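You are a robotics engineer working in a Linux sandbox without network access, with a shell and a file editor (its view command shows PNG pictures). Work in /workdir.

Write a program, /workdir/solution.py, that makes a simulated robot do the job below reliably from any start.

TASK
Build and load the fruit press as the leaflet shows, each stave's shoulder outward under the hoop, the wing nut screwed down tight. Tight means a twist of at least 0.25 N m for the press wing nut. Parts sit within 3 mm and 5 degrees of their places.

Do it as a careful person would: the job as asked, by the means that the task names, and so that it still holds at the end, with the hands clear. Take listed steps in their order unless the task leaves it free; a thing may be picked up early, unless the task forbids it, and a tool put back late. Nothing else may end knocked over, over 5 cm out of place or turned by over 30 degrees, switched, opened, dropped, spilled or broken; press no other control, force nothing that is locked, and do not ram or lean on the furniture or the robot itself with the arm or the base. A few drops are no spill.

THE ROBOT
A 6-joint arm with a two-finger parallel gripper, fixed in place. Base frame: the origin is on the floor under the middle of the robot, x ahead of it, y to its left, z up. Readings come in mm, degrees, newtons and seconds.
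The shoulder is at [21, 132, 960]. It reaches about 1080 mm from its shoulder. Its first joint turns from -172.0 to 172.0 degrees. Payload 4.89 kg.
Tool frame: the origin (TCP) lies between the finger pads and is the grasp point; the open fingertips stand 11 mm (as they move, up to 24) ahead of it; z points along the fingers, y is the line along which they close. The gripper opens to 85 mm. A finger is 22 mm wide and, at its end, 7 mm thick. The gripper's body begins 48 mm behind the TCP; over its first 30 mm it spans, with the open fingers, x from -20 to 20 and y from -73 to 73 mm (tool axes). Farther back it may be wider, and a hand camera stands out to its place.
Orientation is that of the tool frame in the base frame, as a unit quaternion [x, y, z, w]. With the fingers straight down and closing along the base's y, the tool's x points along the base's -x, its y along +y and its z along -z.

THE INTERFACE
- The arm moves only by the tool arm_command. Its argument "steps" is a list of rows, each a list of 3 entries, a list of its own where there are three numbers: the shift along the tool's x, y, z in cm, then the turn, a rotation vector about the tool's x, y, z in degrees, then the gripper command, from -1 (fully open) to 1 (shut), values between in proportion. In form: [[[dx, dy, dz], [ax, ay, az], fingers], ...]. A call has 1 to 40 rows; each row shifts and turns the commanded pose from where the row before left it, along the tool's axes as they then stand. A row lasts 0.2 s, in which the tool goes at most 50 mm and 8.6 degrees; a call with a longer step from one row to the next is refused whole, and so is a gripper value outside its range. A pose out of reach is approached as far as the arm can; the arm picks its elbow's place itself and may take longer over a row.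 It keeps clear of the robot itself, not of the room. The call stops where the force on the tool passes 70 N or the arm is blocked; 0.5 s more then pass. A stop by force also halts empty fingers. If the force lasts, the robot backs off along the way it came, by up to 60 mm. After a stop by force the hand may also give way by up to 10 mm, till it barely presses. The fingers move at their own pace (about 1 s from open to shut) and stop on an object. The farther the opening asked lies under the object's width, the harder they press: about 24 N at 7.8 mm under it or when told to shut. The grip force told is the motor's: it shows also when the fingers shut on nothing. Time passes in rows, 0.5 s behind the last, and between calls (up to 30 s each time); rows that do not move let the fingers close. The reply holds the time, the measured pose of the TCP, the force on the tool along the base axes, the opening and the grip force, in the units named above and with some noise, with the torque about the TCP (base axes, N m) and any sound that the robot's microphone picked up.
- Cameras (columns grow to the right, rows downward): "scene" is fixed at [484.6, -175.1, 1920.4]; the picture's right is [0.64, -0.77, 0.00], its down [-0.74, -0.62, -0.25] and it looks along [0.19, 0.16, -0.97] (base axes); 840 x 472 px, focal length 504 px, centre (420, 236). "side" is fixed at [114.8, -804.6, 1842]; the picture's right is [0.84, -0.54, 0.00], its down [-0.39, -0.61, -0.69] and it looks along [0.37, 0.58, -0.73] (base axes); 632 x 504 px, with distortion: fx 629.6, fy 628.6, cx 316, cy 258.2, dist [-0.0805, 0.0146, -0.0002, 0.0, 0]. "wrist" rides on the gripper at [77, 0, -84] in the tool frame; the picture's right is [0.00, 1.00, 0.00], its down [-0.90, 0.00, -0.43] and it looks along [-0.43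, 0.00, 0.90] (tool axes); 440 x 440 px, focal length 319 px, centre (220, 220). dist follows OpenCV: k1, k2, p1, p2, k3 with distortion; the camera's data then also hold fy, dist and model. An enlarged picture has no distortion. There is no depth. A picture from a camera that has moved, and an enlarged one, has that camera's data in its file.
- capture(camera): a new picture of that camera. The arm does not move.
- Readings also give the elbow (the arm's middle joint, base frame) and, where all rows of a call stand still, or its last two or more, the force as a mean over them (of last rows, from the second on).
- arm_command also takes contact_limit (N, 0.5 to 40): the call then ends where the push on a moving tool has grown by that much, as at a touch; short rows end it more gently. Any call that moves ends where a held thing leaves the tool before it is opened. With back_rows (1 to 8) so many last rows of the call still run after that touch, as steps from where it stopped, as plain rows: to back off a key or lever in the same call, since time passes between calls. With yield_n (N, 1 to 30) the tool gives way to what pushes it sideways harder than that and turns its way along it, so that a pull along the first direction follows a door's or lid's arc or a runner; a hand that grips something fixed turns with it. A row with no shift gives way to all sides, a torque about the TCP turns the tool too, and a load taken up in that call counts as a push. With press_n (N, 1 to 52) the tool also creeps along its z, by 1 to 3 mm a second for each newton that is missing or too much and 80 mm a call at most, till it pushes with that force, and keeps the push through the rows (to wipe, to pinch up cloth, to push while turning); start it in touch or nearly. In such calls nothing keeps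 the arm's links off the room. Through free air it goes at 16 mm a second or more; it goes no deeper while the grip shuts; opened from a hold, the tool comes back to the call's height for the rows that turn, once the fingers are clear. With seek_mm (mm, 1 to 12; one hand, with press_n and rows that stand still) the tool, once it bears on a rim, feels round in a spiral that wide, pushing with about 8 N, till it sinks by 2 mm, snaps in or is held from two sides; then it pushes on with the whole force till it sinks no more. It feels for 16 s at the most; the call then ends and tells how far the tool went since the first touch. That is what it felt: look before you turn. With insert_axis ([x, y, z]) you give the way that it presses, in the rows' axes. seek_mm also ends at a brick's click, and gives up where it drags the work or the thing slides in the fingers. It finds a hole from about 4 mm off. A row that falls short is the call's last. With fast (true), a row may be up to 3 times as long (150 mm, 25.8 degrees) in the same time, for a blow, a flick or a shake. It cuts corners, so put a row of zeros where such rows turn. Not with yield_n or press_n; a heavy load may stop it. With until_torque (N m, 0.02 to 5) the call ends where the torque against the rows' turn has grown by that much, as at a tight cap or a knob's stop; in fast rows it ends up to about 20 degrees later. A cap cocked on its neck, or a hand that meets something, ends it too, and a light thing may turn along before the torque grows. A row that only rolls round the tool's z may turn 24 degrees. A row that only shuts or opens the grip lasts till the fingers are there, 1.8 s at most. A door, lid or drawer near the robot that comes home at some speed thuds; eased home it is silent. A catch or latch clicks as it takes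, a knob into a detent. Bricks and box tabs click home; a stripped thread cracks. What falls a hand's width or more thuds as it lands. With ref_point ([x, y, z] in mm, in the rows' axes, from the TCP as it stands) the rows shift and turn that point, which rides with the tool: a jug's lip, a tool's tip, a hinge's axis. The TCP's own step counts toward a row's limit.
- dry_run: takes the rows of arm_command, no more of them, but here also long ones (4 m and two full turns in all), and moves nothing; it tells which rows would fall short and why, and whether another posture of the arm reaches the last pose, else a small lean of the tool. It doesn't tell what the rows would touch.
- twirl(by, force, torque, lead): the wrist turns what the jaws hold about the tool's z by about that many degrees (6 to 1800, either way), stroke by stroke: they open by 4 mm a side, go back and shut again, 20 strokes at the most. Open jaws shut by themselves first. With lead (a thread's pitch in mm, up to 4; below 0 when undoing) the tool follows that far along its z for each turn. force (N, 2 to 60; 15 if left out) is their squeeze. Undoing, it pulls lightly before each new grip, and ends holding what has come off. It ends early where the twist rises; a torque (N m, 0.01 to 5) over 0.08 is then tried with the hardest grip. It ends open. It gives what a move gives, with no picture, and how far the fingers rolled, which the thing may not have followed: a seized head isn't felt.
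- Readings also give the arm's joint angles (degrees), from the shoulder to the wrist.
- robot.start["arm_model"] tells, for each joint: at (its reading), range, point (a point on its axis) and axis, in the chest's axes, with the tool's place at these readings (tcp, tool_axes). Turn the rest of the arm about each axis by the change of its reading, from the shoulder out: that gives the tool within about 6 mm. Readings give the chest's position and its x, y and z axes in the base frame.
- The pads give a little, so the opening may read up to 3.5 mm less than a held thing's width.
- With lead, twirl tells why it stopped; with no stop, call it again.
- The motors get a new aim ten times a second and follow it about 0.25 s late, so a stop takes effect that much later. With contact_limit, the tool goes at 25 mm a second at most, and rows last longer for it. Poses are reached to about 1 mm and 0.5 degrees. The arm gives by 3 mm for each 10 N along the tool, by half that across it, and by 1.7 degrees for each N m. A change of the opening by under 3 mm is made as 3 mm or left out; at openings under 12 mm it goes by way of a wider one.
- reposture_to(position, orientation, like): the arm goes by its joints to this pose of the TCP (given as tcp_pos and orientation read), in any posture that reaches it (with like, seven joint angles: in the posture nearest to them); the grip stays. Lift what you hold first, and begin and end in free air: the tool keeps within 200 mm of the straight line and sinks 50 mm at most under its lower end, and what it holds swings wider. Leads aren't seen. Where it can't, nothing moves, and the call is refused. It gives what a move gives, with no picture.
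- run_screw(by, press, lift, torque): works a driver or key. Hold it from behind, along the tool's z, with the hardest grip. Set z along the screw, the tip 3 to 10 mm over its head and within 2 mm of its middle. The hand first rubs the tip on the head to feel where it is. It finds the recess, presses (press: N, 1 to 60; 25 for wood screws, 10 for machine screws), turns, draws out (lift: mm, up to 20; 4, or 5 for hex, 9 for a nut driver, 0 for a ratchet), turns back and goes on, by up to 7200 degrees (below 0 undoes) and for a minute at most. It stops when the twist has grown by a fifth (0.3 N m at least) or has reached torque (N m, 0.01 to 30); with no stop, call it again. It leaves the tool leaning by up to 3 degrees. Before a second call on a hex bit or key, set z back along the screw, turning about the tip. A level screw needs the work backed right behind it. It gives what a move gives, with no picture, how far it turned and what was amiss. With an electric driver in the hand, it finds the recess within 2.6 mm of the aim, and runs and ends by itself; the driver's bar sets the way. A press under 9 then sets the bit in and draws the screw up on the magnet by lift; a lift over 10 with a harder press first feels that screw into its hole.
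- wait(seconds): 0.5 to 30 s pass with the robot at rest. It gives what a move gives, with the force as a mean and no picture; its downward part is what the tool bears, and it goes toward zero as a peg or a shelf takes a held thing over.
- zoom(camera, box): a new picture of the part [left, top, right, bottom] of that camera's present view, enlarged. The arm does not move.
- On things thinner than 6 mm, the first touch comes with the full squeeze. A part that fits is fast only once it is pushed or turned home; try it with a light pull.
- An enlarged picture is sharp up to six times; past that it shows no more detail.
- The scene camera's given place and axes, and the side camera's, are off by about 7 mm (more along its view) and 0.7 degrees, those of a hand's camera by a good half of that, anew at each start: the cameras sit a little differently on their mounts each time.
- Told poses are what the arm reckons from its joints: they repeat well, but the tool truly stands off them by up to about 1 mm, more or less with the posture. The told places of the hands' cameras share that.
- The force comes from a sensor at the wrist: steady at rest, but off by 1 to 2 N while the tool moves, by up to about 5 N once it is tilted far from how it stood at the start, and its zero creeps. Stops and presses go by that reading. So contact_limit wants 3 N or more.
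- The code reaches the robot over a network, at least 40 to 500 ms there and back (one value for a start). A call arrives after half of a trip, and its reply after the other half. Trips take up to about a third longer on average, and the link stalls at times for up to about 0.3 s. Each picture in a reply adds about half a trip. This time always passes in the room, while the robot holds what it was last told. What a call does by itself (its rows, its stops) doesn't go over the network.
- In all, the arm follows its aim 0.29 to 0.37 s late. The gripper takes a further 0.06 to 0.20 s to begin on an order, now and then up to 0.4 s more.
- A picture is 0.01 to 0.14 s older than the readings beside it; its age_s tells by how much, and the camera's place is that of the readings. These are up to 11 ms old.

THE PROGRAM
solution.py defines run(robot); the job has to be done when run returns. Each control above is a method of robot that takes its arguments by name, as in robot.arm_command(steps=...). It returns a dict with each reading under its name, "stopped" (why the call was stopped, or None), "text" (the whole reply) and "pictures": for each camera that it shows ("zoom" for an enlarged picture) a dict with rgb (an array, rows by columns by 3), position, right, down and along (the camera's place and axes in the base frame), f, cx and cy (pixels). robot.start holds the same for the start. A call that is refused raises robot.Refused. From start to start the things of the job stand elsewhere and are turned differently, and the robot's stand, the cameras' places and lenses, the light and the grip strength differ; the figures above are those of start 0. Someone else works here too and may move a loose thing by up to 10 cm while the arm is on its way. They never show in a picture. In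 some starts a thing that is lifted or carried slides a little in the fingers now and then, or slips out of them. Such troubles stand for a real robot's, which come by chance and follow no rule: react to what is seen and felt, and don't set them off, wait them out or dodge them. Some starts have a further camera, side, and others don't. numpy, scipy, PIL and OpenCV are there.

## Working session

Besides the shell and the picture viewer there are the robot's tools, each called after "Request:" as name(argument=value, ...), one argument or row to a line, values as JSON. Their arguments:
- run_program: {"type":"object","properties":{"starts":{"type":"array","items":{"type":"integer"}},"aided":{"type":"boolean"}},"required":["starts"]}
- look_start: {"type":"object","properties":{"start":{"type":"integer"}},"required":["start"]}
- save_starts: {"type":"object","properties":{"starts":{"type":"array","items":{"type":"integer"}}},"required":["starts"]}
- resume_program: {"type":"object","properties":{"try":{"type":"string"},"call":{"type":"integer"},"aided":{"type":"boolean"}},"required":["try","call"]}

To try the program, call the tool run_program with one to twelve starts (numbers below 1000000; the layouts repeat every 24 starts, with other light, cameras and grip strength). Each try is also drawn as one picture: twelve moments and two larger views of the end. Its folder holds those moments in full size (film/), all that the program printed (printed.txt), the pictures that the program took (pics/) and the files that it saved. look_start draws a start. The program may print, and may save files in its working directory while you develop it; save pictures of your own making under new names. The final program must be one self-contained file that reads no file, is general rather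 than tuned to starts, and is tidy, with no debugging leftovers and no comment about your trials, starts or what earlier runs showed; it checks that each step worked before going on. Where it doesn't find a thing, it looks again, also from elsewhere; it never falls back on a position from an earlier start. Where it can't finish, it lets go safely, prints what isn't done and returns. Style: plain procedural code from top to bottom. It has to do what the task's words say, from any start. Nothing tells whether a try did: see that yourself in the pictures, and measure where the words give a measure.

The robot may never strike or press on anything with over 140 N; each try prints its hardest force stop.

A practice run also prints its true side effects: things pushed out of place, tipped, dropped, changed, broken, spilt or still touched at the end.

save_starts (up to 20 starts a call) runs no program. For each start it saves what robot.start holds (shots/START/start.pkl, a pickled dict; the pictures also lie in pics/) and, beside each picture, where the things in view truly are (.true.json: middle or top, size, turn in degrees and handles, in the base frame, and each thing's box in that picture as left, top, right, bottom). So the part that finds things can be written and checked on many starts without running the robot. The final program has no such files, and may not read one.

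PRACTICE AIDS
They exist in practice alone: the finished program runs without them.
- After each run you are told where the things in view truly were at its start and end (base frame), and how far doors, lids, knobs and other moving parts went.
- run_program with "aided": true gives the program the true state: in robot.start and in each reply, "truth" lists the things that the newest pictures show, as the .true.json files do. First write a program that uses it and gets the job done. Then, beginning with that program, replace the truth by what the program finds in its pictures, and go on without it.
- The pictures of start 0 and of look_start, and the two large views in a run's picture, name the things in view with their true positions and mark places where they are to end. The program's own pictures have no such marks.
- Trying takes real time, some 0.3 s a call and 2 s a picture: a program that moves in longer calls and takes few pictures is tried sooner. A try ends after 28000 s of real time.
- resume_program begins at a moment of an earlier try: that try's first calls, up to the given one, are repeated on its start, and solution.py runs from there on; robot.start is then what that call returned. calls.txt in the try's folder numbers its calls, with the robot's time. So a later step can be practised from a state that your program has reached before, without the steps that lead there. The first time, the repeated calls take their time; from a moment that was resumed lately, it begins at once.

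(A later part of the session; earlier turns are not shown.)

```bash
cd /workdir; cat src/a_head.py src/b_shapes.py src/c_arm.py src/d_cam.py
```

```text
"""Builds and loads the fruit press in the order of its leaflet.

The wrist camera surveys the table and is calibrated on the press base. Every part is
then looked at again, gripped, measured in the hand, set down by touch and checked.
Lengths are in mm and angles in degrees; a pose is a 4 x 4 matrix in the base frame.
"""
import itertools

import cv2
import numpy as np
from scipy import ndimage
from scipy.optimize import least_squares
from scipy.spatial import ConvexHull
from scipy.spatial.transform import Rotation

UP = np.array([0.0, 0.0, 1.0])

# The press. Its frame lies on the basket floor, at the spindle, with x along the rib.
FLOOR_OVER_TABLE = 42.0
POCKET_DEPTH = 16.0
POCKET_RADIUS = 64.0
SPINDLE_TOP = 136.0
SHOULDER = 78.0
THREAD_LEAD_IN = 5.0
BUNDLE_HEIGHT = 62.0
BOARD_HEIGHT = 14.0
BLOCK_SIDE = 22.0
BLOCK_OFFSET = 21.0

# The wrist camera in the tool frame.
CAMERA_PLACE = np.array([77.0, 0.0, -83.0])
CAMERA_AXES = np.array([[0.0, 1.0, 0.0], [-0.9027, 0.0, -0.4303], [-0.4303, 0.0, 0.9027]])
CAMERA_FOCAL = 318.9
CAMERA_SIZE = 440

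# How far a fit may move a pose, along and round its three axes.
MOUNT_SPREAD = (4.0, 4.0, 7.0, 0.5, 0.5, 0.5)
STANDING = (8.0, 8.0, 0.02, 0.01, 0.01, 30.0)
STACKED = (4.0, 4.0, 0.5, 0.5, 0.5, 6.0)
TUMBLED = (15.0, 15.0, 15.0, 20.0, 20.0, 20.0)
GRIPPED = (2.5, 0.5, 3.0, 0.4, 4.0, 1.5)

# Colours against the table's: log(R/G), log(B/G) and the range of the log of the brightness.
COLOURS = {"table": [(0.0, 0.0, -0.42, 0.2)], "dark": [(0.02, 0.01, -9.0, -0.62)],
           "white": [(0.05, -0.05, 0.1, 9.0)], "red": [(0.58, -0.02, -9.0, 9.0)],
           "pale": [(0.11, -0.18, -0.9, 9.0), (0.18, -0.27, 0.0, 9.0)],
           "oak": [(0.28, -0.37, -9.0, 0.1)], "brown": [(0.29, -0.2, -9.0, -0.15)]}
WOODS = ("pale", "oak", "brown")
RELEASE = 7.0
LEAST_GAP = 0.4
TOUCH = 6.0
TIGHT = 0.4
STROKE_START = -130.0
STROKE_END = 130.0
FEELERS = ((0, 0), (0, 0), (2, 0), (-2, 0), (0, 1.6), (0, -1.6))
CELL = 4.0
FARTHEST = 1130.0
CROWD = ("pulp bundle", "stave", "block", "wing nut")
FIXTURES = ("base", "spindle", "leaflet", "rack")


# ---------------------------------------------------------------- poses

def pose(place=(0, 0, 0), yaw=0.0, pitch=0.0, roll=0.0):
    result = np.eye(4)
    result[:3, :3] = Rotation.from_euler("ZYX", [yaw, pitch, roll], degrees=True).as_matrix()
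    result[:3, 3] = place
    return result


def tool_pose(place, yaw=0.0, lean=0.0):
    """Fingers down; yaw points away from the camera, and the fingers lean that way."""
    return pose(place, yaw, 180.0 - lean)


def inverse(frame):
    return np.linalg.inv(frame)


def apply(frame, points):
    return np.asarray(points, float) @ frame[:3, :3].T + frame[:3, 3]


def shifted(frame, shift):
    result = frame.copy()
    result[:3, 3] += shift
    return result


def nudged(frame, change):
    """The frame moved along and turned about its own axes by six numbers."""
    step = np.eye(4)
    step[:3, :3] = Rotation.from_rotvec(change[3:], degrees=True).as_matrix()
    step[:3, 3] = change[:3]
    return frame @ step


def turn_between(first, second):
    return Rotation.from_matrix(first[:3, :3].T @ second[:3, :3]).as_rotvec(degrees=True)


def blend(first, second, share):
    result = nudged(first, np.r_[0, 0, 0, share * turn_between(first, second)])
    return shifted(result, share * (second[:3, 3] - first[:3, 3]))


def heading(vector):
    return float(np.degrees(np.arctan2(vector[1], vector[0])))


def direction(angle):
    return np.array([np.cos(np.radians(angle)), np.sin(np.radians(angle)), 0.0])


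def wrapped(angle, period=360.0):
    return (angle + period / 2) % period - period / 2


def norm(vectors):
    return np.sqrt(np.einsum("...i,...i", vectors, vectors))




# ---------------------------------------------------------------- shapes

def prism(outline, *heights):
    return np.array([(x, y, z) for z in heights for x, y in outline], float)


def oblong(left, right, half):
    return [(x, y) for x in (left, right) for y in (-half, half)]


def arc(radius, first=0.0, last=360.0, count=25, middle=0.0):
    return [(middle + radius * direction(angle)[0], radius * direction(angle)[1])
            for angle in np.linspace(first, last, count)]


def half_moon(radius, gap, middle, *heights):
    """A disc's part beyond a chord; the origin lies that middle's way from the disc's centre."""
    angle = np.degrees(np.arccos(gap / radius))
    return prism(arc(radius, -angle, angle, 13, -middle), *heights)


def ball(radius, middle):
    return np.vstack([prism(arc(radius * direction(angle)[0], count=13), radius * direction(angle)[1])
                      for angle in range(-75, 76, 30)]) + middle


def surface_points(pieces, spacing):
    points = []
    for piece in pieces:
        for a, b, c in piece[ConvexHull(piece).simplices]:
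            count = int(np.ceil(max(norm([b - a, c - b, a - c])) / spacing))
            i, j = np.triu_indices(count + 1)
            points.append(a + np.outer(i, b - a) / count + np.outer(count - j, c - a) / count)
    points = np.vstack(pieces + points)
    return points[np.unique(np.round(points / (0.7 * spacing)), axis=0, return_index=True)[1]]


def outside(planes, points):
    """About how far points lie outside the convex pieces with these faces; below zero within them."""
    return np.min([(points @ plane[:, :3].T + plane[:, 3]).max(1) for plane in planes], axis=0)


def shape(colour, count, pieces, turns=(), spacing=4.0):
    """A kind of thing: convex pieces that stand on z = 0, and the turns that leave it looking the same."""
    corners = np.vstack(pieces)
    middle = (corners.min(0) + corners.max(0)) / 2
    surface = surface_points(pieces, spacing)
    chance = np.random.default_rng(0)
    cloud = chance.uniform(corners.min(0) - 10, corners.max(0) + 10, (6000, 3))
    planes = [ConvexHull(piece).equations for piece in pieces]
    depth = outside(planes, cloud)
    return {"colour": colour, "count": count, "pieces": pieces, "corners": corners, "middle": middle,
            "radius": norm(corners - middle).max(), "surface": surface, "planes": planes,
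            "inner": cloud[depth < 0][:50], "shell": cloud[(depth > 4) & (depth < 10) & (cloud[:, 2] > 0)][:70],
            "twins": [pose(middle, *turn) @ pose(-middle) for turn in ((0, 0, 0), *turns)]}


FLIP = [(0, 0, 180)]
TONGUE = oblong(-6.7, 1.4, 14.8) + [(2.7, -7.5), (3.1, 0), (2.7, 7.5)]
SHAPES = {
    "base": shape("red", 1, [prism(arc(95, count=49), 28, 52), prism(arc(80.5, count=11), 52, 58),
                             prism(oblong(-122, -121, 8.5) + oblong(-91, -90, 16.5), 33, 42)]
                  + [apply(pose(yaw=angle), piece) for angle in (0, 120, 240)
                     for piece in (prism(oblong(70, 114, 12), 0, 7), prism(oblong(66, 86, 10), 7, 28))], (), 5),
    "spindle": shape("steel", 1, [prism(arc(7, count=13), 0, SPINDLE_TOP)], (), 3),
    "leaflet": shape("white", 1, [np.vstack([prism(oblong(0, 8, 210), 0), prism(oblong(160, 168, 210), 248)])], (), 8),
    "rack": shape("brown", 1, [prism(oblong(-53, 53, 116), 0, 24)], (), 5),
    "pulp bundle": shape("pale", 2, [np.vstack([half_moon(47.3, 10.3, 29.5, 0, 60),
                                                half_moon(50, 9, 29.5, 8, 52)])], FLIP),
    "board": shape("pale", 2, [half_moon(53, 8.6, 31, 1, 13)], FLIP),
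    "stave": shape("oak", 10, [np.vstack([prism(oblong(-5.3, 5.3, 13.4), 0), prism(oblong(-6.7, 6.7, 14.8), 1, SHOULDER)]),
                               np.vstack([prism(TONGUE, SHOULDER, 95.6), prism(oblong(-6.7, -3, 14.8), 103.0)])]),
    "hoop": shape("dark", 1, [prism(arc(68.4, angle, angle + 15, 2) + arc(72.4, angle, angle + 15, 2), 0, 18)
                              for angle in range(0, 360, 15)]
                  + [prism(oblong(71 * side, 94 * side, 7), 0, 18) for side in (-1, 1)], FLIP),
    "block": shape("brown", 4, [prism(oblong(-38.6, 38.6, 10.7), 0.3, 21.7)], [(0, 0, 90), (0, 0, 180), (0, 0, 270)]),
    "wing nut": shape("red", 1, [prism(arc(30), 0, 6), prism(arc(18.1), 6, 34),
                                 prism(arc(6, count=13), -54, 54)[:, ::-1] + 26 * UP,
                                 ball(9.3, (-54, 0, 26)), ball(9.3, (54, 0, 26))]),
}


def base_edges():
    """Points on the edges of the base's bright top faces, each with the way that leads off its face."""
    edges = [(89.5 * way + 52 * UP, -way) for way in map(direction, range(0, 360, 4))]
    for angle in range(18, 360, 36):
        out, along = direction(angle), direction(angle + 90)
        for apothem, side, spread in ((76.6, 1, 1.5), (71.3, -1, 1), (56.7, 1, 1), (52.4, -1, 1)):
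            edges += [(apothem * out + spread * step * along + 58 * UP, side * out) for step in range(-12, 13, 4)]
        edges += [(step * out + 15.25 * side * along + 58 * UP, -side * along)
                  for step in range(60, 70, 3) for side in (-1, 1)]
    edges += [(np.array([step * end, 5.5 * side, 50]), np.array([0, side, 0]))
              for step in range(15, 46, 3) for end in (-1, 1) for side in (-1, 1)]
    edges += [(5 * way + (FLOOR_OVER_TABLE + SPINDLE_TOP) * UP, way) for way in map(direction, range(0, 360, 10))]
    return np.array(edges).transpose(1, 0, 2)


BASE_EDGES = base_edges()


def hand_boxes(width):
    """The gripper and its camera at an opening, as the low and high corners of boxes in the tool frame."""
    tip, half = fingertip(width), width / 2
    finger = [((-11, half, tip - 38), (11, half + 7, tip)),
              ((-11, half + 7, tip - 38), (11, half + 14, tip - 12)),
              ((-14, half, -48), (14, min(half + 32, 74), tip - 35)),
              ((-19.5, half - 4, -48), (19.5, half + 16, tip - 39))]
    other = [((x, -far, z), (wide, -near, deep)) for (x, near, z), (wide, far, deep) in finger]
    body = [((-20, -62 - width / 7, -84), (20, 62 + width / 7, -48)), ((-39, -39, -200), (39, 39, -80)),
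            ((-58, -18, -115), (-37, 18, -77)), ((37, -14, -115), (102, 14, -76))]
    return np.array(finger + other + body, float)


def box_corners(box):
    return np.array(list(itertools.product(*box.T)))
# ---------------------------------------------------------------- the arm

def measure_arm(start):
    """Link lengths from the arm model that the robot reports."""
    model = start["arm_model"]
    point, across = np.array(model["point"]), np.array(model["axis"][1])

    def span(first, second):
        step = point[second] - point[first]
        return norm(step - across * (step @ across))

    return {"axis": point[0] + start["chest position"], "upper": span(1, 3), "fore": span(3, 4),
            "wrist": span(4, 6) ** 2 - ((point[6] - point[5]) @ model["axis"][6]) ** 2,
            "side": (point[6] - point[0]) @ across,
            "hand": (model["tcp"] - point[5]) @ model["axis"][6], "roll": model["range"][6][1]}


def posture(arm, tool):
    """Where the arm's joints lie for a tool pose, how much reach is left, and the last joint's angle."""
    along = tool[:3, 2]
    knuckle = tool[:3, 3] - arm["hand"] * along
    offset = knuckle - arm["axis"]
    swing = heading(offset) - np.degrees(np.arcsin(min(1.0, arm["side"] / norm(offset[:2]))))
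    across = direction(swing + 90)
    out = np.cross(along, across)
    out /= norm(out)
    wrist = knuckle - np.sqrt(arm["wrist"]) * out
    reach = wrist - arm["side"] * across - arm["axis"]
    length = norm(reach)
    foot = (length ** 2 + arm["upper"] ** 2 - arm["fore"] ** 2) / (2 * length)
    rise = np.sqrt(max(0.0, arm["upper"] ** 2 - foot ** 2))
    elbow = arm["axis"] + (foot * reach + rise * np.cross(reach, across)) / length
    roll = np.degrees(np.arctan2(along @ np.cross(tool[:3, 0], out), -tool[:3, 0] @ out))
    return {"joints": np.array([elbow, arm["axis"] + reach, wrist, knuckle]),
            "spare": arm["upper"] + arm["fore"] - length, "roll": roll}


def reachable(arm, tool, spare=4.0):
    stance = posture(arm, tool)
    return stance["spare"] > spare and abs(stance["roll"]) < arm["roll"] - 3


def grip_command(width):
    return float(np.clip(1 - width / 42.5, -1, 1))


def fingertip(width):
    """How far the fingertips stand ahead of the TCP at an opening."""
    return np.sqrt(57.5 ** 2 - (width / 2 - 5.5) ** 2) - 33


def take_reading(job, reply):
    job["tool"] = np.eye(4)
    job["tool"][:3, :3] = Rotation.from_quat(reply["orientation"]).as_matrix()
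    job["tool"][:3, 3] = reply["tcp_pos"]
    job["width"] = reply["grip_width"]
    job["force"] = np.array(reply["ft_force"])
    job["torque"] = np.array(reply["wrist_torque"])
    return reply


def move(job, path, step=45.0, turn=8.0, **options):
    """Leads the tool through a list of poses. False where it touched something or fell short."""
    stops = [job["aim"]]
    for goal in path:
        start = stops[-1]
        count = int(np.ceil(max(norm(goal[:3, 3] - start[:3, 3]) / step,
                                norm(turn_between(start, goal)) / turn, 1)))
        stops += [blend(start, goal, (k + 1) / count) for k in range(count)]
    stops.append(stops[-1])
    for first in range(0, len(stops) - 1, 40):
        part = stops[first:first + 41]
        rows = [[((inverse(a) @ b)[:3, 3] / 10).tolist(), turn_between(a, b).tolist(),
                 grip_command(job["opening"])] for a, b in zip(part, part[1:])]
        reply = take_reading(job, job["robot"].arm_command(steps=rows, **options))
        if reply["stopped"] or "out of reach" in reply["text"]:
            if "left the tool" in reply["text"]:
                set_grip(job, 0)
            job["aim"] = job["tool"]
            return False
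        job["aim"] = part[-1]
    if not options:
        gap = norm(job["tool"][:3, 3] - job["aim"][:3, 3])
        job["aim"] = blend(job["aim"], job["tool"], 1.0 if gap > 3 else 0.3)
    return True


def set_grip(job, opening):
    job["opening"] = opening
    rows = [[[0, 0, 0], [0, 0, 0], grip_command(opening)]] * 2
    take_reading(job, job["robot"].arm_command(steps=rows))


def swing_path(arm, start, goal):
    """Poses from one place in free air to another, turning the way that the last joint allows."""
    ends = [frame[:3, 3] - arm["axis"] for frame in (start, goal)]
    rolls = [posture(arm, frame)["roll"] for frame in (start, goal)]
    swings = [heading(end) for end in ends]
    plain = [pose(yaw=-swing) @ nudged(frame, [0, 0, 0, 0, 0, -roll])
             for frame, swing, roll in zip((start, goal), swings, rolls)]
    count = int(max(norm(ends[1] - ends[0]) / 42, abs(rolls[1] - rolls[0] - swings[1] + swings[0]) / 7)) + 1
    path = []
    for share in np.arange(1, count) / count:
        swing, roll, radius, height = np.array([1 - share, share]) @ [
            [swing, roll, norm(end[:2]), end[2]] for swing, roll, end in zip(swings, rolls, ends)]
        frame = nudged(pose(yaw=swing) @ blend(*plain, share), [0, 0, 0, 0, 0, roll])
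        frame[:3, 3] = arm["axis"] + radius * direction(swing) + height * UP
        path.append(drawn_in(arm, frame))
    return path + [goal]


def drawn_in(arm, tool, spare=4.0):
    """The pose, pulled toward the robot as far as it takes to be within reach."""
    while (short := spare - posture(arm, tool)["spare"]) > 0:
        tool = shifted(tool, -(short + 0.5) * direction(heading(tool[:3, 3] - arm["axis"])))
    return tool


# ---------------------------------------------------------------- pictures

def camera_pose(tool):
    frame = np.eye(4)
    frame[:3, :3], frame[:3, 3] = CAMERA_AXES.T, CAMERA_PLACE
    return tool @ frame


def make_view(picture, tool, width):
    told = np.eye(4)
    told[:3, :3] = Rotation.from_matrix(
        np.array([picture["right"], picture["down"], picture["along"]]).T).as_matrix()
    told[:3, 3] = picture["position"]
    return {"told": told, "camera": told, "f": picture["f"], "rgb": picture["rgb"], "tool": tool,
            "width": width, "centre": np.array([picture["cx"], picture["cy"]]) - 0.5}


def take_view(job, target=None, radius=None):
    """A wrist picture; with a target, one that is enlarged to show that radius round it."""
    if target is None:
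        picture = job["robot"].capture(camera="wrist")["pictures"]["wrist"]
    else:
        seen = apply(inverse(camera_pose(job["tool"])), target)
        half = int(np.clip(radius * CAMERA_FOCAL / seen[2], 40, CAMERA_SIZE / 2 - 10))
        middle = np.clip(CAMERA_SIZE / 2 + CAMERA_FOCAL * seen[:2] / seen[2], half, CAMERA_SIZE - half)
        box = [int(value) + side * half for side in (-1, 1) for value in middle]
        picture = job["robot"].zoom(camera="wrist", box=box)["pictures"]["zoom"]
    return prepare_view(job, make_view(picture, job["tool"], job["width"]))


def log_colours(rgb):
    red, green, blue = np.log(cv2.GaussianBlur(rgb.astype(np.float32), (0, 0), 0.8) + 3).transpose(2, 0, 1)
    return np.dstack([red - green, blue - green, green])


def prepare_view(job, view):
    """Adds the true camera, the part of the picture that the hand leaves clear, and the colours."""
    view["camera"] = nudged(view["told"], job["mount"])
    boxes = [box_corners(box) for box in hand_boxes(view["width"])[:8]]
    for box in boxes:
        box[:, 1] = np.copysign(np.maximum(abs(box[:, 1]), view["width"] / 2), box[:, 1].sum())
    boxes = [apply(view["tool"], box) for box in boxes]
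    view["clear"] = 1 - cv2.dilate(hull_mask(view, boxes), np.ones((9, 9))).astype(np.float32)
    tints = log_colours(view["rgb"])
    view["brightness"] = tints[..., 2] + 0.6 * tints[..., 0]
    tints[..., :2] -= job["cast"]
    table = tints[..., 2][(norm(tints[..., :2]) < 0.03) & (view["clear"] > 0) & (tints[..., 2] > 4)]
    tints[..., 2] -= np.percentile(table, 55) if len(table) > 4000 else 5.0
    tints[..., :2] += np.maximum(tints[..., :1] - 0.6, 0) * np.float32([-1, 0.2])
    a, b, level = tints.transpose(2, 0, 1)
    costs = {}
    for name, samples in COLOURS.items():
        cost = np.min([(a - red) ** 2 + (b - blue) ** 2 + 0.16 * (level - level.clip(low, high)) ** 2
                       for red, blue, low, high in samples], axis=0)
        costs[name] = cv2.morphologyEx(cost, cv2.MORPH_CLOSE, np.ones((5, 5))) if name in ("pale", "brown") else cost
    least = np.min(list(costs.values()), axis=0)
    odds = {name: np.exp((least - cost) / 0.005) for name, cost in costs.items()}
    view["colours"] = {name: value / sum(odds.values()) for name, value in odds.items()}
    view["tints"] = tints * np.float32([1, 1, 0.25])
    return view


def hull_mask(view, pieces):
    mask = np.zeros(view["rgb"].shape[:2], np.uint8)
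    for piece in pieces:
        hull = cv2.convexHull(project(view, piece).clip(-9000, 9000).astype(np.float32))
        cv2.fillConvexPoly(mask, np.round(hull * 16).astype(np.int32), 1, shift=4)
    return mask


def project(view, points):
    seen = (points - view["camera"][:3, 3]) @ view["camera"][:3, :3]
    return view["centre"] + view["f"] * seen[..., :2] / np.maximum(seen[..., 2:], 1.0)


def sample(image, pixels):
    """The image's values at a list or a table of pixel places."""
    if not len(pixels):
        return np.zeros(pixels.shape[:-1] + image.shape[2:])
    values = cv2.remap(image, pixels.reshape(len(pixels), -1, 2).astype(np.float32), None, cv2.INTER_LINEAR)
    return values.reshape(pixels.shape[:-1] + image.shape[2:])
```

```bash
cd /workdir; cat src/e_fit.py src/f_find.py
```

```text
# ---------------------------------------------------------------- fitting shapes to pictures

def middle_of(thing):
    return apply(thing["pose"], SHAPES[thing["kind"]]["middle"])


def points_of(thing):
    return apply(thing["pose"], SHAPES[thing["kind"]]["surface"])


def scale_at(view, place):
    """Pixels for each mm at a place."""
    return view["f"] / max(30.0, (place - view["camera"][:3, 3]) @ view["camera"][:3, 2])


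def outline(thing, view):
    """Points along a thing's silhouette, and the outward direction in the picture at each."""
    pieces = [apply(thing["pose"], piece) for piece in SHAPES[thing["kind"]]["pieces"]]
    points, normals = [], []
    for piece in pieces:
        pixels = project(view, piece)
        order = cv2.convexHull(pixels.astype(np.float32), returnPoints=False)[:, 0]
        onward = np.append(order[1:], order[0])
        sides = pixels[onward] - pixels[order]
        lengths = norm(sides)
        ends = np.cumsum(lengths)
        marks = np.arange(2.0, ends[-1], max(3.0, ends[-1] / 120))
        index = np.searchsorted(ends, marks)
        share = ((ends[index] - marks) / lengths[index])[:, None]
        points.append(share * piece[order[index]] + (1 - share) * piece[onward[index]])
        normals.append(sides[index, ::-1] * (1, -1) / lengths[index, None])
    points, normals = np.vstack(points), np.vstack(normals)
    outer = sample(hull_mask(view, pieces), project(view, points) + 2.5 * normals) == 0
    return points[outer], normals[outer]


def likeness(name, view):
    """An image of the tints, and of how well each pixel suits a kind of thing."""
    colour = SHAPES[name]["colour"]
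    if colour not in view:
        like = sum(view["colours"][wood] for wood in WOODS) if colour in WOODS else view["colours"][colour]
        view[colour] = np.dstack([view["tints"], cv2.dilate(2 * like + view["colours"][colour], np.ones((3, 3)))])
    return view[colour]


def silhouette_edges(thing, view):
    return *outline(thing, view), likeness(thing["kind"], view)


def top_edges(thing, view):
    """The base's top faces, which are told from what lies round them by their brightness."""
    points, ways = apply(thing["pose"], BASE_EDGES[0]), BASE_EDGES[1] @ thing["pose"][:3, :3].T
    pixels = project(view, points)
    normals = (project(view, points + np.cross(UP, ways)) - pixels)[:, ::-1] * (-1, 1)
    normals *= np.sign(np.sum((project(view, points + ways) - pixels) * normals, axis=1))[:, None]
    return points, normals / norm(normals)[:, None], view["brightness"]


def find_edges(view, points, normals, image, reach, step):
    """Where the image falls most along each normal, and by how much."""
    offsets = np.arange(-reach - step, reach + step + 0.1, 0.5)
    lines = project(view, points)[:, None] + normals[:, None] * offsets[:, None]
    profile = np.cumsum(sample(image, lines), axis=1)
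    span = int(2 * step)
    inner = (profile[:, span:-span] - profile[:, :-2 * span]) / span
    outer = (profile[:, 2 * span:] - profile[:, span:-span]) / span
    falls = inner - outer if image.ndim == 2 else inner[..., 3] * norm((inner - outer)[..., :3])
    offsets = offsets[span:-span] + 0.25
    best = np.argmax(falls * (1 - 0.3 * (offsets / reach) ** 2), axis=1)
    found = project(view, points) + normals * offsets[best][:, None]
    clear = np.minimum(*(sample(view["clear"], found + side * step * normals) for side in (-1, 1))) > 0.9
    return found, np.where(clear & (best > 0) & (best < len(offsets) - 1), falls[np.arange(len(best)), best], 0)


def fit(thing, views, spread, reaches, edges=silhouette_edges, mount=None, about=None):
    """Moves a thing's pose till its edges lie on those in the pictures.

    spread tells how far it may move along and round the axes of about; reaches, how far off edges are
    sought in each round. With mount, the camera's error is fitted too, and returned.
    """
    about = pose(middle_of(thing)) if about is None else about
    start = inverse(about) @ thing["pose"]
    spread = np.r_[spread, MOUNT_SPREAD if mount is not None else []]
    change = np.r_[np.zeros(6), mount if mount is not None else []]
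    for reach in reaches:
        found = []
        for view in views:
            points, normals, image = edges(thing, view)
            scale = scale_at(view, middle_of(thing))
            pixels, falls = find_edges(view, points, normals, image, max(1.5, reach * scale), max(2.0, scale))
            keep = falls > 0.15
            found.append((view, points[keep], normals[keep] / scale, pixels[keep], np.minimum(falls[keep], 0.5)))
        weight = np.concatenate([entry[-1] for entry in found])
        back = inverse(thing["pose"])

        def gaps(values):
            shift = nudged(about, values[:6]) @ start @ back
            for view in views if mount is not None else []:
                view["camera"] = nudged(view["told"], values[6:])
            return np.concatenate([np.sum((project(view, apply(shift, points)) - pixels) * normals, axis=1)
                                   for view, points, normals, pixels, _ in found])

        slopes = np.array([gaps(change + 0.01 * unit) for unit in np.eye(len(change))])
        now = gaps(change)
        slopes, step = (slopes - now) / 0.01, np.zeros(len(change))
        for _ in range(5):
            trust = weight / (1 + ((now + step @ slopes) / (0.25 * reach + 0.15)) ** 2) / (0.2 * reach) ** 2
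            step = -np.linalg.solve((slopes * trust) @ slopes.T + np.diag(spread ** -2.0),
                                    (slopes * trust) @ now + change / spread ** 2)
        change += step
        gaps(change)
        thing["pose"] = nudged(about, change[:6]) @ start
    return change[6:]


# ---------------------------------------------------------------- finding things

def evidence(views, images, low, high, cell):
    """For each cell of a box, the mean of the images over the views that show it."""
    count = np.ceil((np.array(high) - low) / cell).astype(int) + 1
    total = np.zeros((count[2], count[0], count[1], 2), np.float32)
    for view, image in zip(views, images):
        lens = np.array([[view["f"], 0, view["centre"][0]], [0, view["f"], view["centre"][1]], [0, 0, 1]])
        lens = lens @ inverse(view["camera"])[:3]
        both = np.dstack([image * view["clear"], view["clear"]])
        for k, layer in enumerate(total):
            warp = lens @ [[0, cell, low[0]], [cell, 0, low[1]], [0, 0, low[2] + k * cell], [0, 0, 1]]
            layer += cv2.warpPerspective(both, warp, layer.shape[1::-1], flags=cv2.WARP_INVERSE_MAP + cv2.INTER_LINEAR)
    return (total[..., 0] / np.maximum(total[..., 1], 1.7)).transpose(1, 2, 0)


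def cover(things, views, anew=True):
    """Marks in each view how far off the known things are, and which colours they account for."""
    for view in views:
        if anew:
            view["depth"] = np.full(view["clear"].shape, 9000, np.float32)
            view["known"] = {name: np.zeros(view["clear"].shape, np.uint8) for name in COLOURS}
        for thing in things:
            kind = SHAPES[thing["kind"]]
            mask = cv2.dilate(hull_mask(view, [apply(thing["pose"], piece) for piece in kind["pieces"]]), np.ones((5, 5)))
            for name in {"oak": ("oak", "brown"), "white": ("white", "pale", "red", "brown"), "steel": ("dark",)
                         }.get(kind["colour"], (kind["colour"],)):
                view["known"][name] |= mask
            if thing["kind"] not in ("leaflet", "rack"):
                distance = norm(middle_of(thing) - view["camera"][:3, 3])
                view["depth"][(mask > 0) & (view["depth"] > distance)] = distance


def judge(thing, views):
    """How much of a thing's outline and surface the pictures bear out, and how much of it they show."""
    kind = SHAPES[thing["kind"]]
    hits, fills, sights = [], [], 0.0
    for view in views:
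        nearer = view["depth"] < norm(middle_of(thing) - view["camera"][:3, 3]) - 10
        free = view["clear"] * ~nearer
        points, normals, image = silhouette_edges(thing, view)
        scale = scale_at(view, middle_of(thing))
        pixels = project(view, points)
        shown = sample(free, pixels) > 0.9
        found, falls = find_edges(view, points, normals, image, 2.5 * max(1.0, scale), max(2.0, scale))
        hits.append((np.minimum(falls / 0.2, 1) / (1 + (norm(found - pixels) / max(1.1, 0.9 * scale)) ** 4))[shown])
        pixels = project(view, apply(thing["pose"], kind["inner"]))
        fills.append(sample(view["colours"][kind["colour"]], pixels)[sample(free, pixels) > 0.9])
        sights += shown.mean() if len(shown) else 0.0
    match, fill = (sum(map(np.sum, part)) / (sum(map(len, part)) + 1) for part in (hits, fills))
    thing.update(score=match * min(1.0, fill / 0.7), fill=fill, sights=sights)
    return thing["score"]


def guess_pose(job, name, volume, low, seed, upright):
    """A random search for the pose round a seed that best fills the volume."""
    kind, chance = SHAPES[name], job["chance"]
    probes = np.vstack([kind["inner"], kind["shell"]]) - kind["middle"]
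    weights = np.r_[np.full(len(kind["inner"]), 1 / len(kind["inner"])), np.full(len(kind["shell"]), -0.7 / len(kind["shell"]))]
    count, axes = (1500, UP) if upright else (8000, np.ones(3))
    turns = Rotation.from_rotvec(np.outer(chance.uniform(0, 2 * np.pi, count), UP)) if upright else Rotation.random(count, chance)
    places = seed - turns.apply(chance.choice(kind["inner"], count) - kind["middle"])
    for jitter in (6.0, 4.0, 3.0, 2.0, 1.0, 0.0):
        turned = (turns.as_matrix().astype(np.float32) @ probes.T.astype(np.float32)).transpose(0, 2, 1)
        floor = job["table"] - turned[:, :len(kind["inner"]), 2].min(1)
        places[:, 2] = job["table"] + kind["middle"][2] if upright else np.maximum(places[:, 2], floor)
        cells = np.clip(np.round((turned + (places - low)[:, None]) / CELL).astype(int), 0, np.array(volume.shape) - 1)
        order = np.argsort(-(volume[cells[..., 0], cells[..., 1], cells[..., 2]] @ weights))
        keep = np.repeat(order[:count // 60], 20)
        places = places[keep] + chance.normal(0, jitter, (len(keep), 3))
        wobble = chance.normal(0, jitter / (12 if name == "stave" and upright else kind["radius"]), (len(keep), 3))
        turns = Rotation.from_rotvec(wobble * axes) * turns[keep]
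    result = np.eye(4)
    result[:3, :3], result[:3, 3] = turns[0].as_matrix(), places[0]
    if upright:
        result[2, 3] = job["table"] + kind["middle"][2]
    return result @ pose(-kind["middle"])


def best_fit(name, guesses, views, spread, reaches):
    """Fits each guess of a thing's pose to the pictures and gives the best outcome."""
    tries = [{"kind": name, "pose": guess} for guess in guesses]
    for thing in tries:
        fit(thing, views, spread, reaches)
        judge(thing, views)
    return max(tries, key=lambda thing: thing["score"])


def laid_flat(job, name, frame):
    """The nearest pose in which a thing rests on the table with one of its axes upright."""
    kind, axis = SHAPES[name], np.abs(frame[2, :3]).argmax()
    level = np.eye(4)
    level[:3, :3] = Rotation.align_vectors([UP], [frame[:3, axis] * np.sign(frame[2, axis])])[0].as_matrix()
    result = shifted(level @ frame, apply(frame, kind["middle"]) - apply(level @ frame, kind["middle"]))
    return shifted(result, (job["table"] - (apply(result, kind["corners"])[:, 2].min() if axis < 2 or frame[2, 2] < 0
                                            else result[2, 3])) * UP)


def lies_flat(job, thing, slack):
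    """Whether a thing rests on the table, to within some mm and degrees."""
    flat = laid_flat(job, thing["kind"], thing["pose"])
    height = middle_of(thing)[2] - apply(flat, SHAPES[thing["kind"]]["middle"])[2]
    return abs(height) < slack and norm(turn_between(flat, thing["pose"])) < 2 * slack


def settle(job, name, guess, views):
    """The best fit of a rough pose, or of one that it could be mistaken for."""
    kind, thing = SHAPES[name], {"kind": name, "pose": guess, "score": 0.0}
    reaches = (12, 8, 5, 3, 2) if name == "rack" else (7, 5, 3, 2, 1.5)

    def variants(frame, step):
        yaws = {"stave": range(0, 360, step), "hoop": range(-20, 21, 10)}.get(name, [0])
        rolls = (0, 180) if name == "stave" and frame[2, 2] < 0.9 else (0,)
        return [frame @ pose(kind["middle"], yaw, 0, roll) @ pose(-kind["middle"]) for yaw in yaws for roll in rolls]

    if not lies_flat(job, thing, 1):
        thing = best_fit(name, variants(guess, 90), views, TUMBLED, reaches)
    if lies_flat(job, thing, 12):
        flat = laid_flat(job, name, thing["pose"])
        guesses = variants(flat, 45) if flat[2, 2] > 0.9 else [laid_flat(job, name, one) for one in variants(flat, 90)]
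        flat = best_fit(name, guesses, views, STANDING, reaches)
        thing = flat if flat["score"] > thing["score"] - 0.07 else thing
    thing["pose"] = max((thing["pose"] @ twin for twin in kind["twins"]), key=lambda frame: frame[2, 2])
    return thing


def showing(views, place, most=4):
    """The views that show a place best."""
    def merit(view):
        pixel = project(view, place)
        return sample(view["clear"], pixel[None])[0] * scale_at(view, place) * (1 - norm(pixel - 220) / 500)
    return sorted((view for view in views if merit(view) > 0), key=merit, reverse=True)[:most]


def short_of(job, names):
    """Those of the kinds of which not all are known."""
    return [name for name in names if sum(thing["kind"] == name for thing in job["things"]) < SHAPES[name]["count"]]


def unknown_volume(views, colour, low, high):
    """Where the views show a colour; what known things account for counts less."""
    return evidence(views, [view["colours"][colour] * (1 - np.float32(0.6) * view["known"][colour])
                            for view in views], low, high, CELL)


def seeds_of(job, views, name, low, high):
    """The places in a box that most look like a piece of an unknown thing of a kind, best first."""
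    volume = unknown_volume(views, SHAPES[name]["colour"], low, high)
    merit = ndimage.uniform_filter(volume, 3)
    if name != "rack":
        merit -= 0.7 * np.maximum(ndimage.uniform_filter(volume, (25, 25, 1)) - 0.4, 0)
    best = merit.max(2)
    cells = np.argwhere((best == ndimage.maximum_filter(best, 7)) & (best > 0.55))
    cells = cells[np.argsort(-best[tuple(cells.T)])]
    seeds = low + CELL * np.c_[cells, merit.argmax(2)[tuple(cells.T)]]
    return seeds[on_table(job, seeds) & (norm(seeds[:, :2] - job["arm"]["axis"][:2]) < FARTHEST)]


def search(job, views, names, seeds, upright, patience):
    """Adds things of these kinds, all of one colour, that the views show at the seeds."""
    colour, tried = SHAPES[names[0]]["colour"], []
    for seed in seeds:
        if len(tried) == patience or not (short_of(job, names) or upright and not tried and names[0] in CROWD):
            return
        near = showing(views, seed, 5)
        fresh = [sample(view["colours"][colour] * (1 - view["known"][colour]), project(view, seed[None]))[0] for view in near]
        if sum(fresh) < max(0.8, 0.4 * len(near)) or any(norm(seed - place) < 30 for place in tried):
            continue
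        span = 2 * SHAPES[names[0]]["radius"] + 10
        low = np.r_[seed[:2] - span, job["table"] + 2]
        volume = unknown_volume(near, colour, low, np.r_[seed[:2] + span, seed[2] + 100])
        thing = max((settle(job, name, guess_pose(job, name, volume, low, seed, upright), near)
                     for name in names), key=lambda found: found["score"])
        if thing["score"] > (0.5 if upright else 0.6) and thing["sights"] > 1.1 and could_lie_so(job, thing):
            job["things"].append(thing)
            cover([thing], views, anew=False)
        else:
            tried.append(seed)


def could_lie_so(job, thing):
    """Whether a thing has its room to itself and something to rest on."""
    kind, points = SHAPES[thing["kind"]], points_of(thing)
    for other in job["things"]:
        inner = apply(inverse(other["pose"]) @ thing["pose"], kind["inner"])
        if np.mean(outside(SHAPES[other["kind"]]["planes"], inner) < 0) > 0.3:
            return False
    others = apply(inverse(thing["pose"]), around(obstacles(job), middle_of(thing), kind["radius"] + 10))
    return points[:, 2].min() < job["table"] + 10 or len(others) > 0 and outside(kind["planes"], others).min() < 8


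def on_table(job, points, margin=15.0):
    return (points[..., :2] @ job["edges"][:, :2].T + job["edges"][:, 2]).max(-1) < -margin


def patches(views, images, low, high, cell=5.0):
    """The patches at the height of low in which the images are bright, as lists of places, largest first."""
    bright = evidence(views, images, low, (*high[:2], low[2]), cell)[..., 0] > 0.5
    labels, count = ndimage.label(ndimage.binary_opening(bright, iterations=2))
    return sorted((np.argwhere(labels == k + 1) * cell + low[:2] for k in range(count)), key=len, reverse=True)


def map_table(job, views, low, high):
    """Finds the table's edges, and the leaflet by the long edge that it stands on."""
    bare = [((norm(view["tints"][..., :2]) < 0.035) & (view["tints"][..., 2] > -0.2)).astype(np.float32) for view in views]
    job["bare"] = np.vstack([patch for patch in patches(views, bare, low, high) if len(patch) > 100])
    job["edges"] = ConvexHull(job["bare"]).equations
    cover(job["things"], views)
    paper = patches(views, [view["colours"]["white"] for view in views], low, high)
    paper = [patch[on_table(job, patch, 0)] for patch in paper]
    paper = np.vstack([np.zeros((0, 2))] + [patch for patch in paper if len(patch) > 200])
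    if len(paper):
        corners = cv2.approxPolyDP(cv2.convexHull(paper.astype(np.float32)), 12, True)[:, 0]
        sides = corners - np.roll(corners, -1, axis=0)
        front = np.argmax(sides[:, 1])
        place = (*(corners[front] - sides[front] / 2), job["table"])
        leaflet = {"pose": pose(place, heading(sides[front]) - 90)}
        along = [pose((0, offset, 0)) for offset in range(-160, 161, 40)]
        for steps in (along, [pose((x, 0, 0), yaw) for x in (-40, -20, 0) for yaw in (-9, 0, 9)], along):
            guesses = [leaflet["pose"] @ step for step in steps]
            leaflet = best_fit("leaflet", guesses, views, (20, 30, 1, 0.5, 0.5, 10), (25, 15, 10, 6, 4))
        job["things"].append(leaflet)


def find_things(job, views, low, high, patience):
    """Looks in a box for what is not known yet: first for things that stand, then for any that have tumbled."""
    cover(job["things"], views)
    for upright in (True, False):
        for names in (["rack"], ["pulp bundle", "board"], ["stave"], ["block"], ["wing nut"], ["hoop"]):
            if short_of(job, names) and (upright or names[0] != "rack") or upright and names[0] in CROWD:
                search(job, views, names, seeds_of(job, views, names[0], low, high), upright, patience)


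def refresh(job, thing, views):
    """Fits a known thing anew, and forgets it where the views don't bear it out."""
    name, flat = thing["kind"], lies_flat(job, thing, 1.5)
    guess = laid_flat(job, name, thing["pose"]) if flat else thing["pose"]
    spread = STANDING if flat else STACKED if guess[2, 2] > 0.998 else TUMBLED
    found = best_fit(name, [guess], views, spread, (4, 2, 1.5, 1))
    if found["sights"] < 1.2:
        return
    if found["score"] < 0.85 or spread == TUMBLED or flat and not (thing.get("sure") and guess[2, 2] > 0.9):
        found = max(found, settle(job, name, guess, views), key=lambda one: one["score"])
    if found["score"] < 0.8:
        free = best_fit(name, [found["pose"]], views, TUMBLED, (7, 5, 3, 2, 1.5))
        found = free if free["score"] > found["score"] + 0.1 else found
    thing.update(found, sure=found["score"] > 0.75)
    if found["score"] < (0.4 if name == "hoop" else 0.5):
        forget(job, thing)


def look_again(job, views, low, high, patience):
    """Brings what is known of the loose things in a box up to date."""
    cover(job["things"], views)
    for thing in [thing for thing in job["things"] if is_loose(thing)]:
        place = middle_of(thing)
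        if np.all((place > low) & (place < high)) and (near := showing(views, place)):
            refresh(job, thing, near)
    find_things(job, views, low, high, patience)


def is_loose(thing):
    return thing["kind"] not in FIXTURES and "place" not in thing


def is_known(job, thing):
    return any(thing is other for other in job["things"])


def forget(job, thing):
    job["things"] = [other for other in job["things"] if other is not thing]
```

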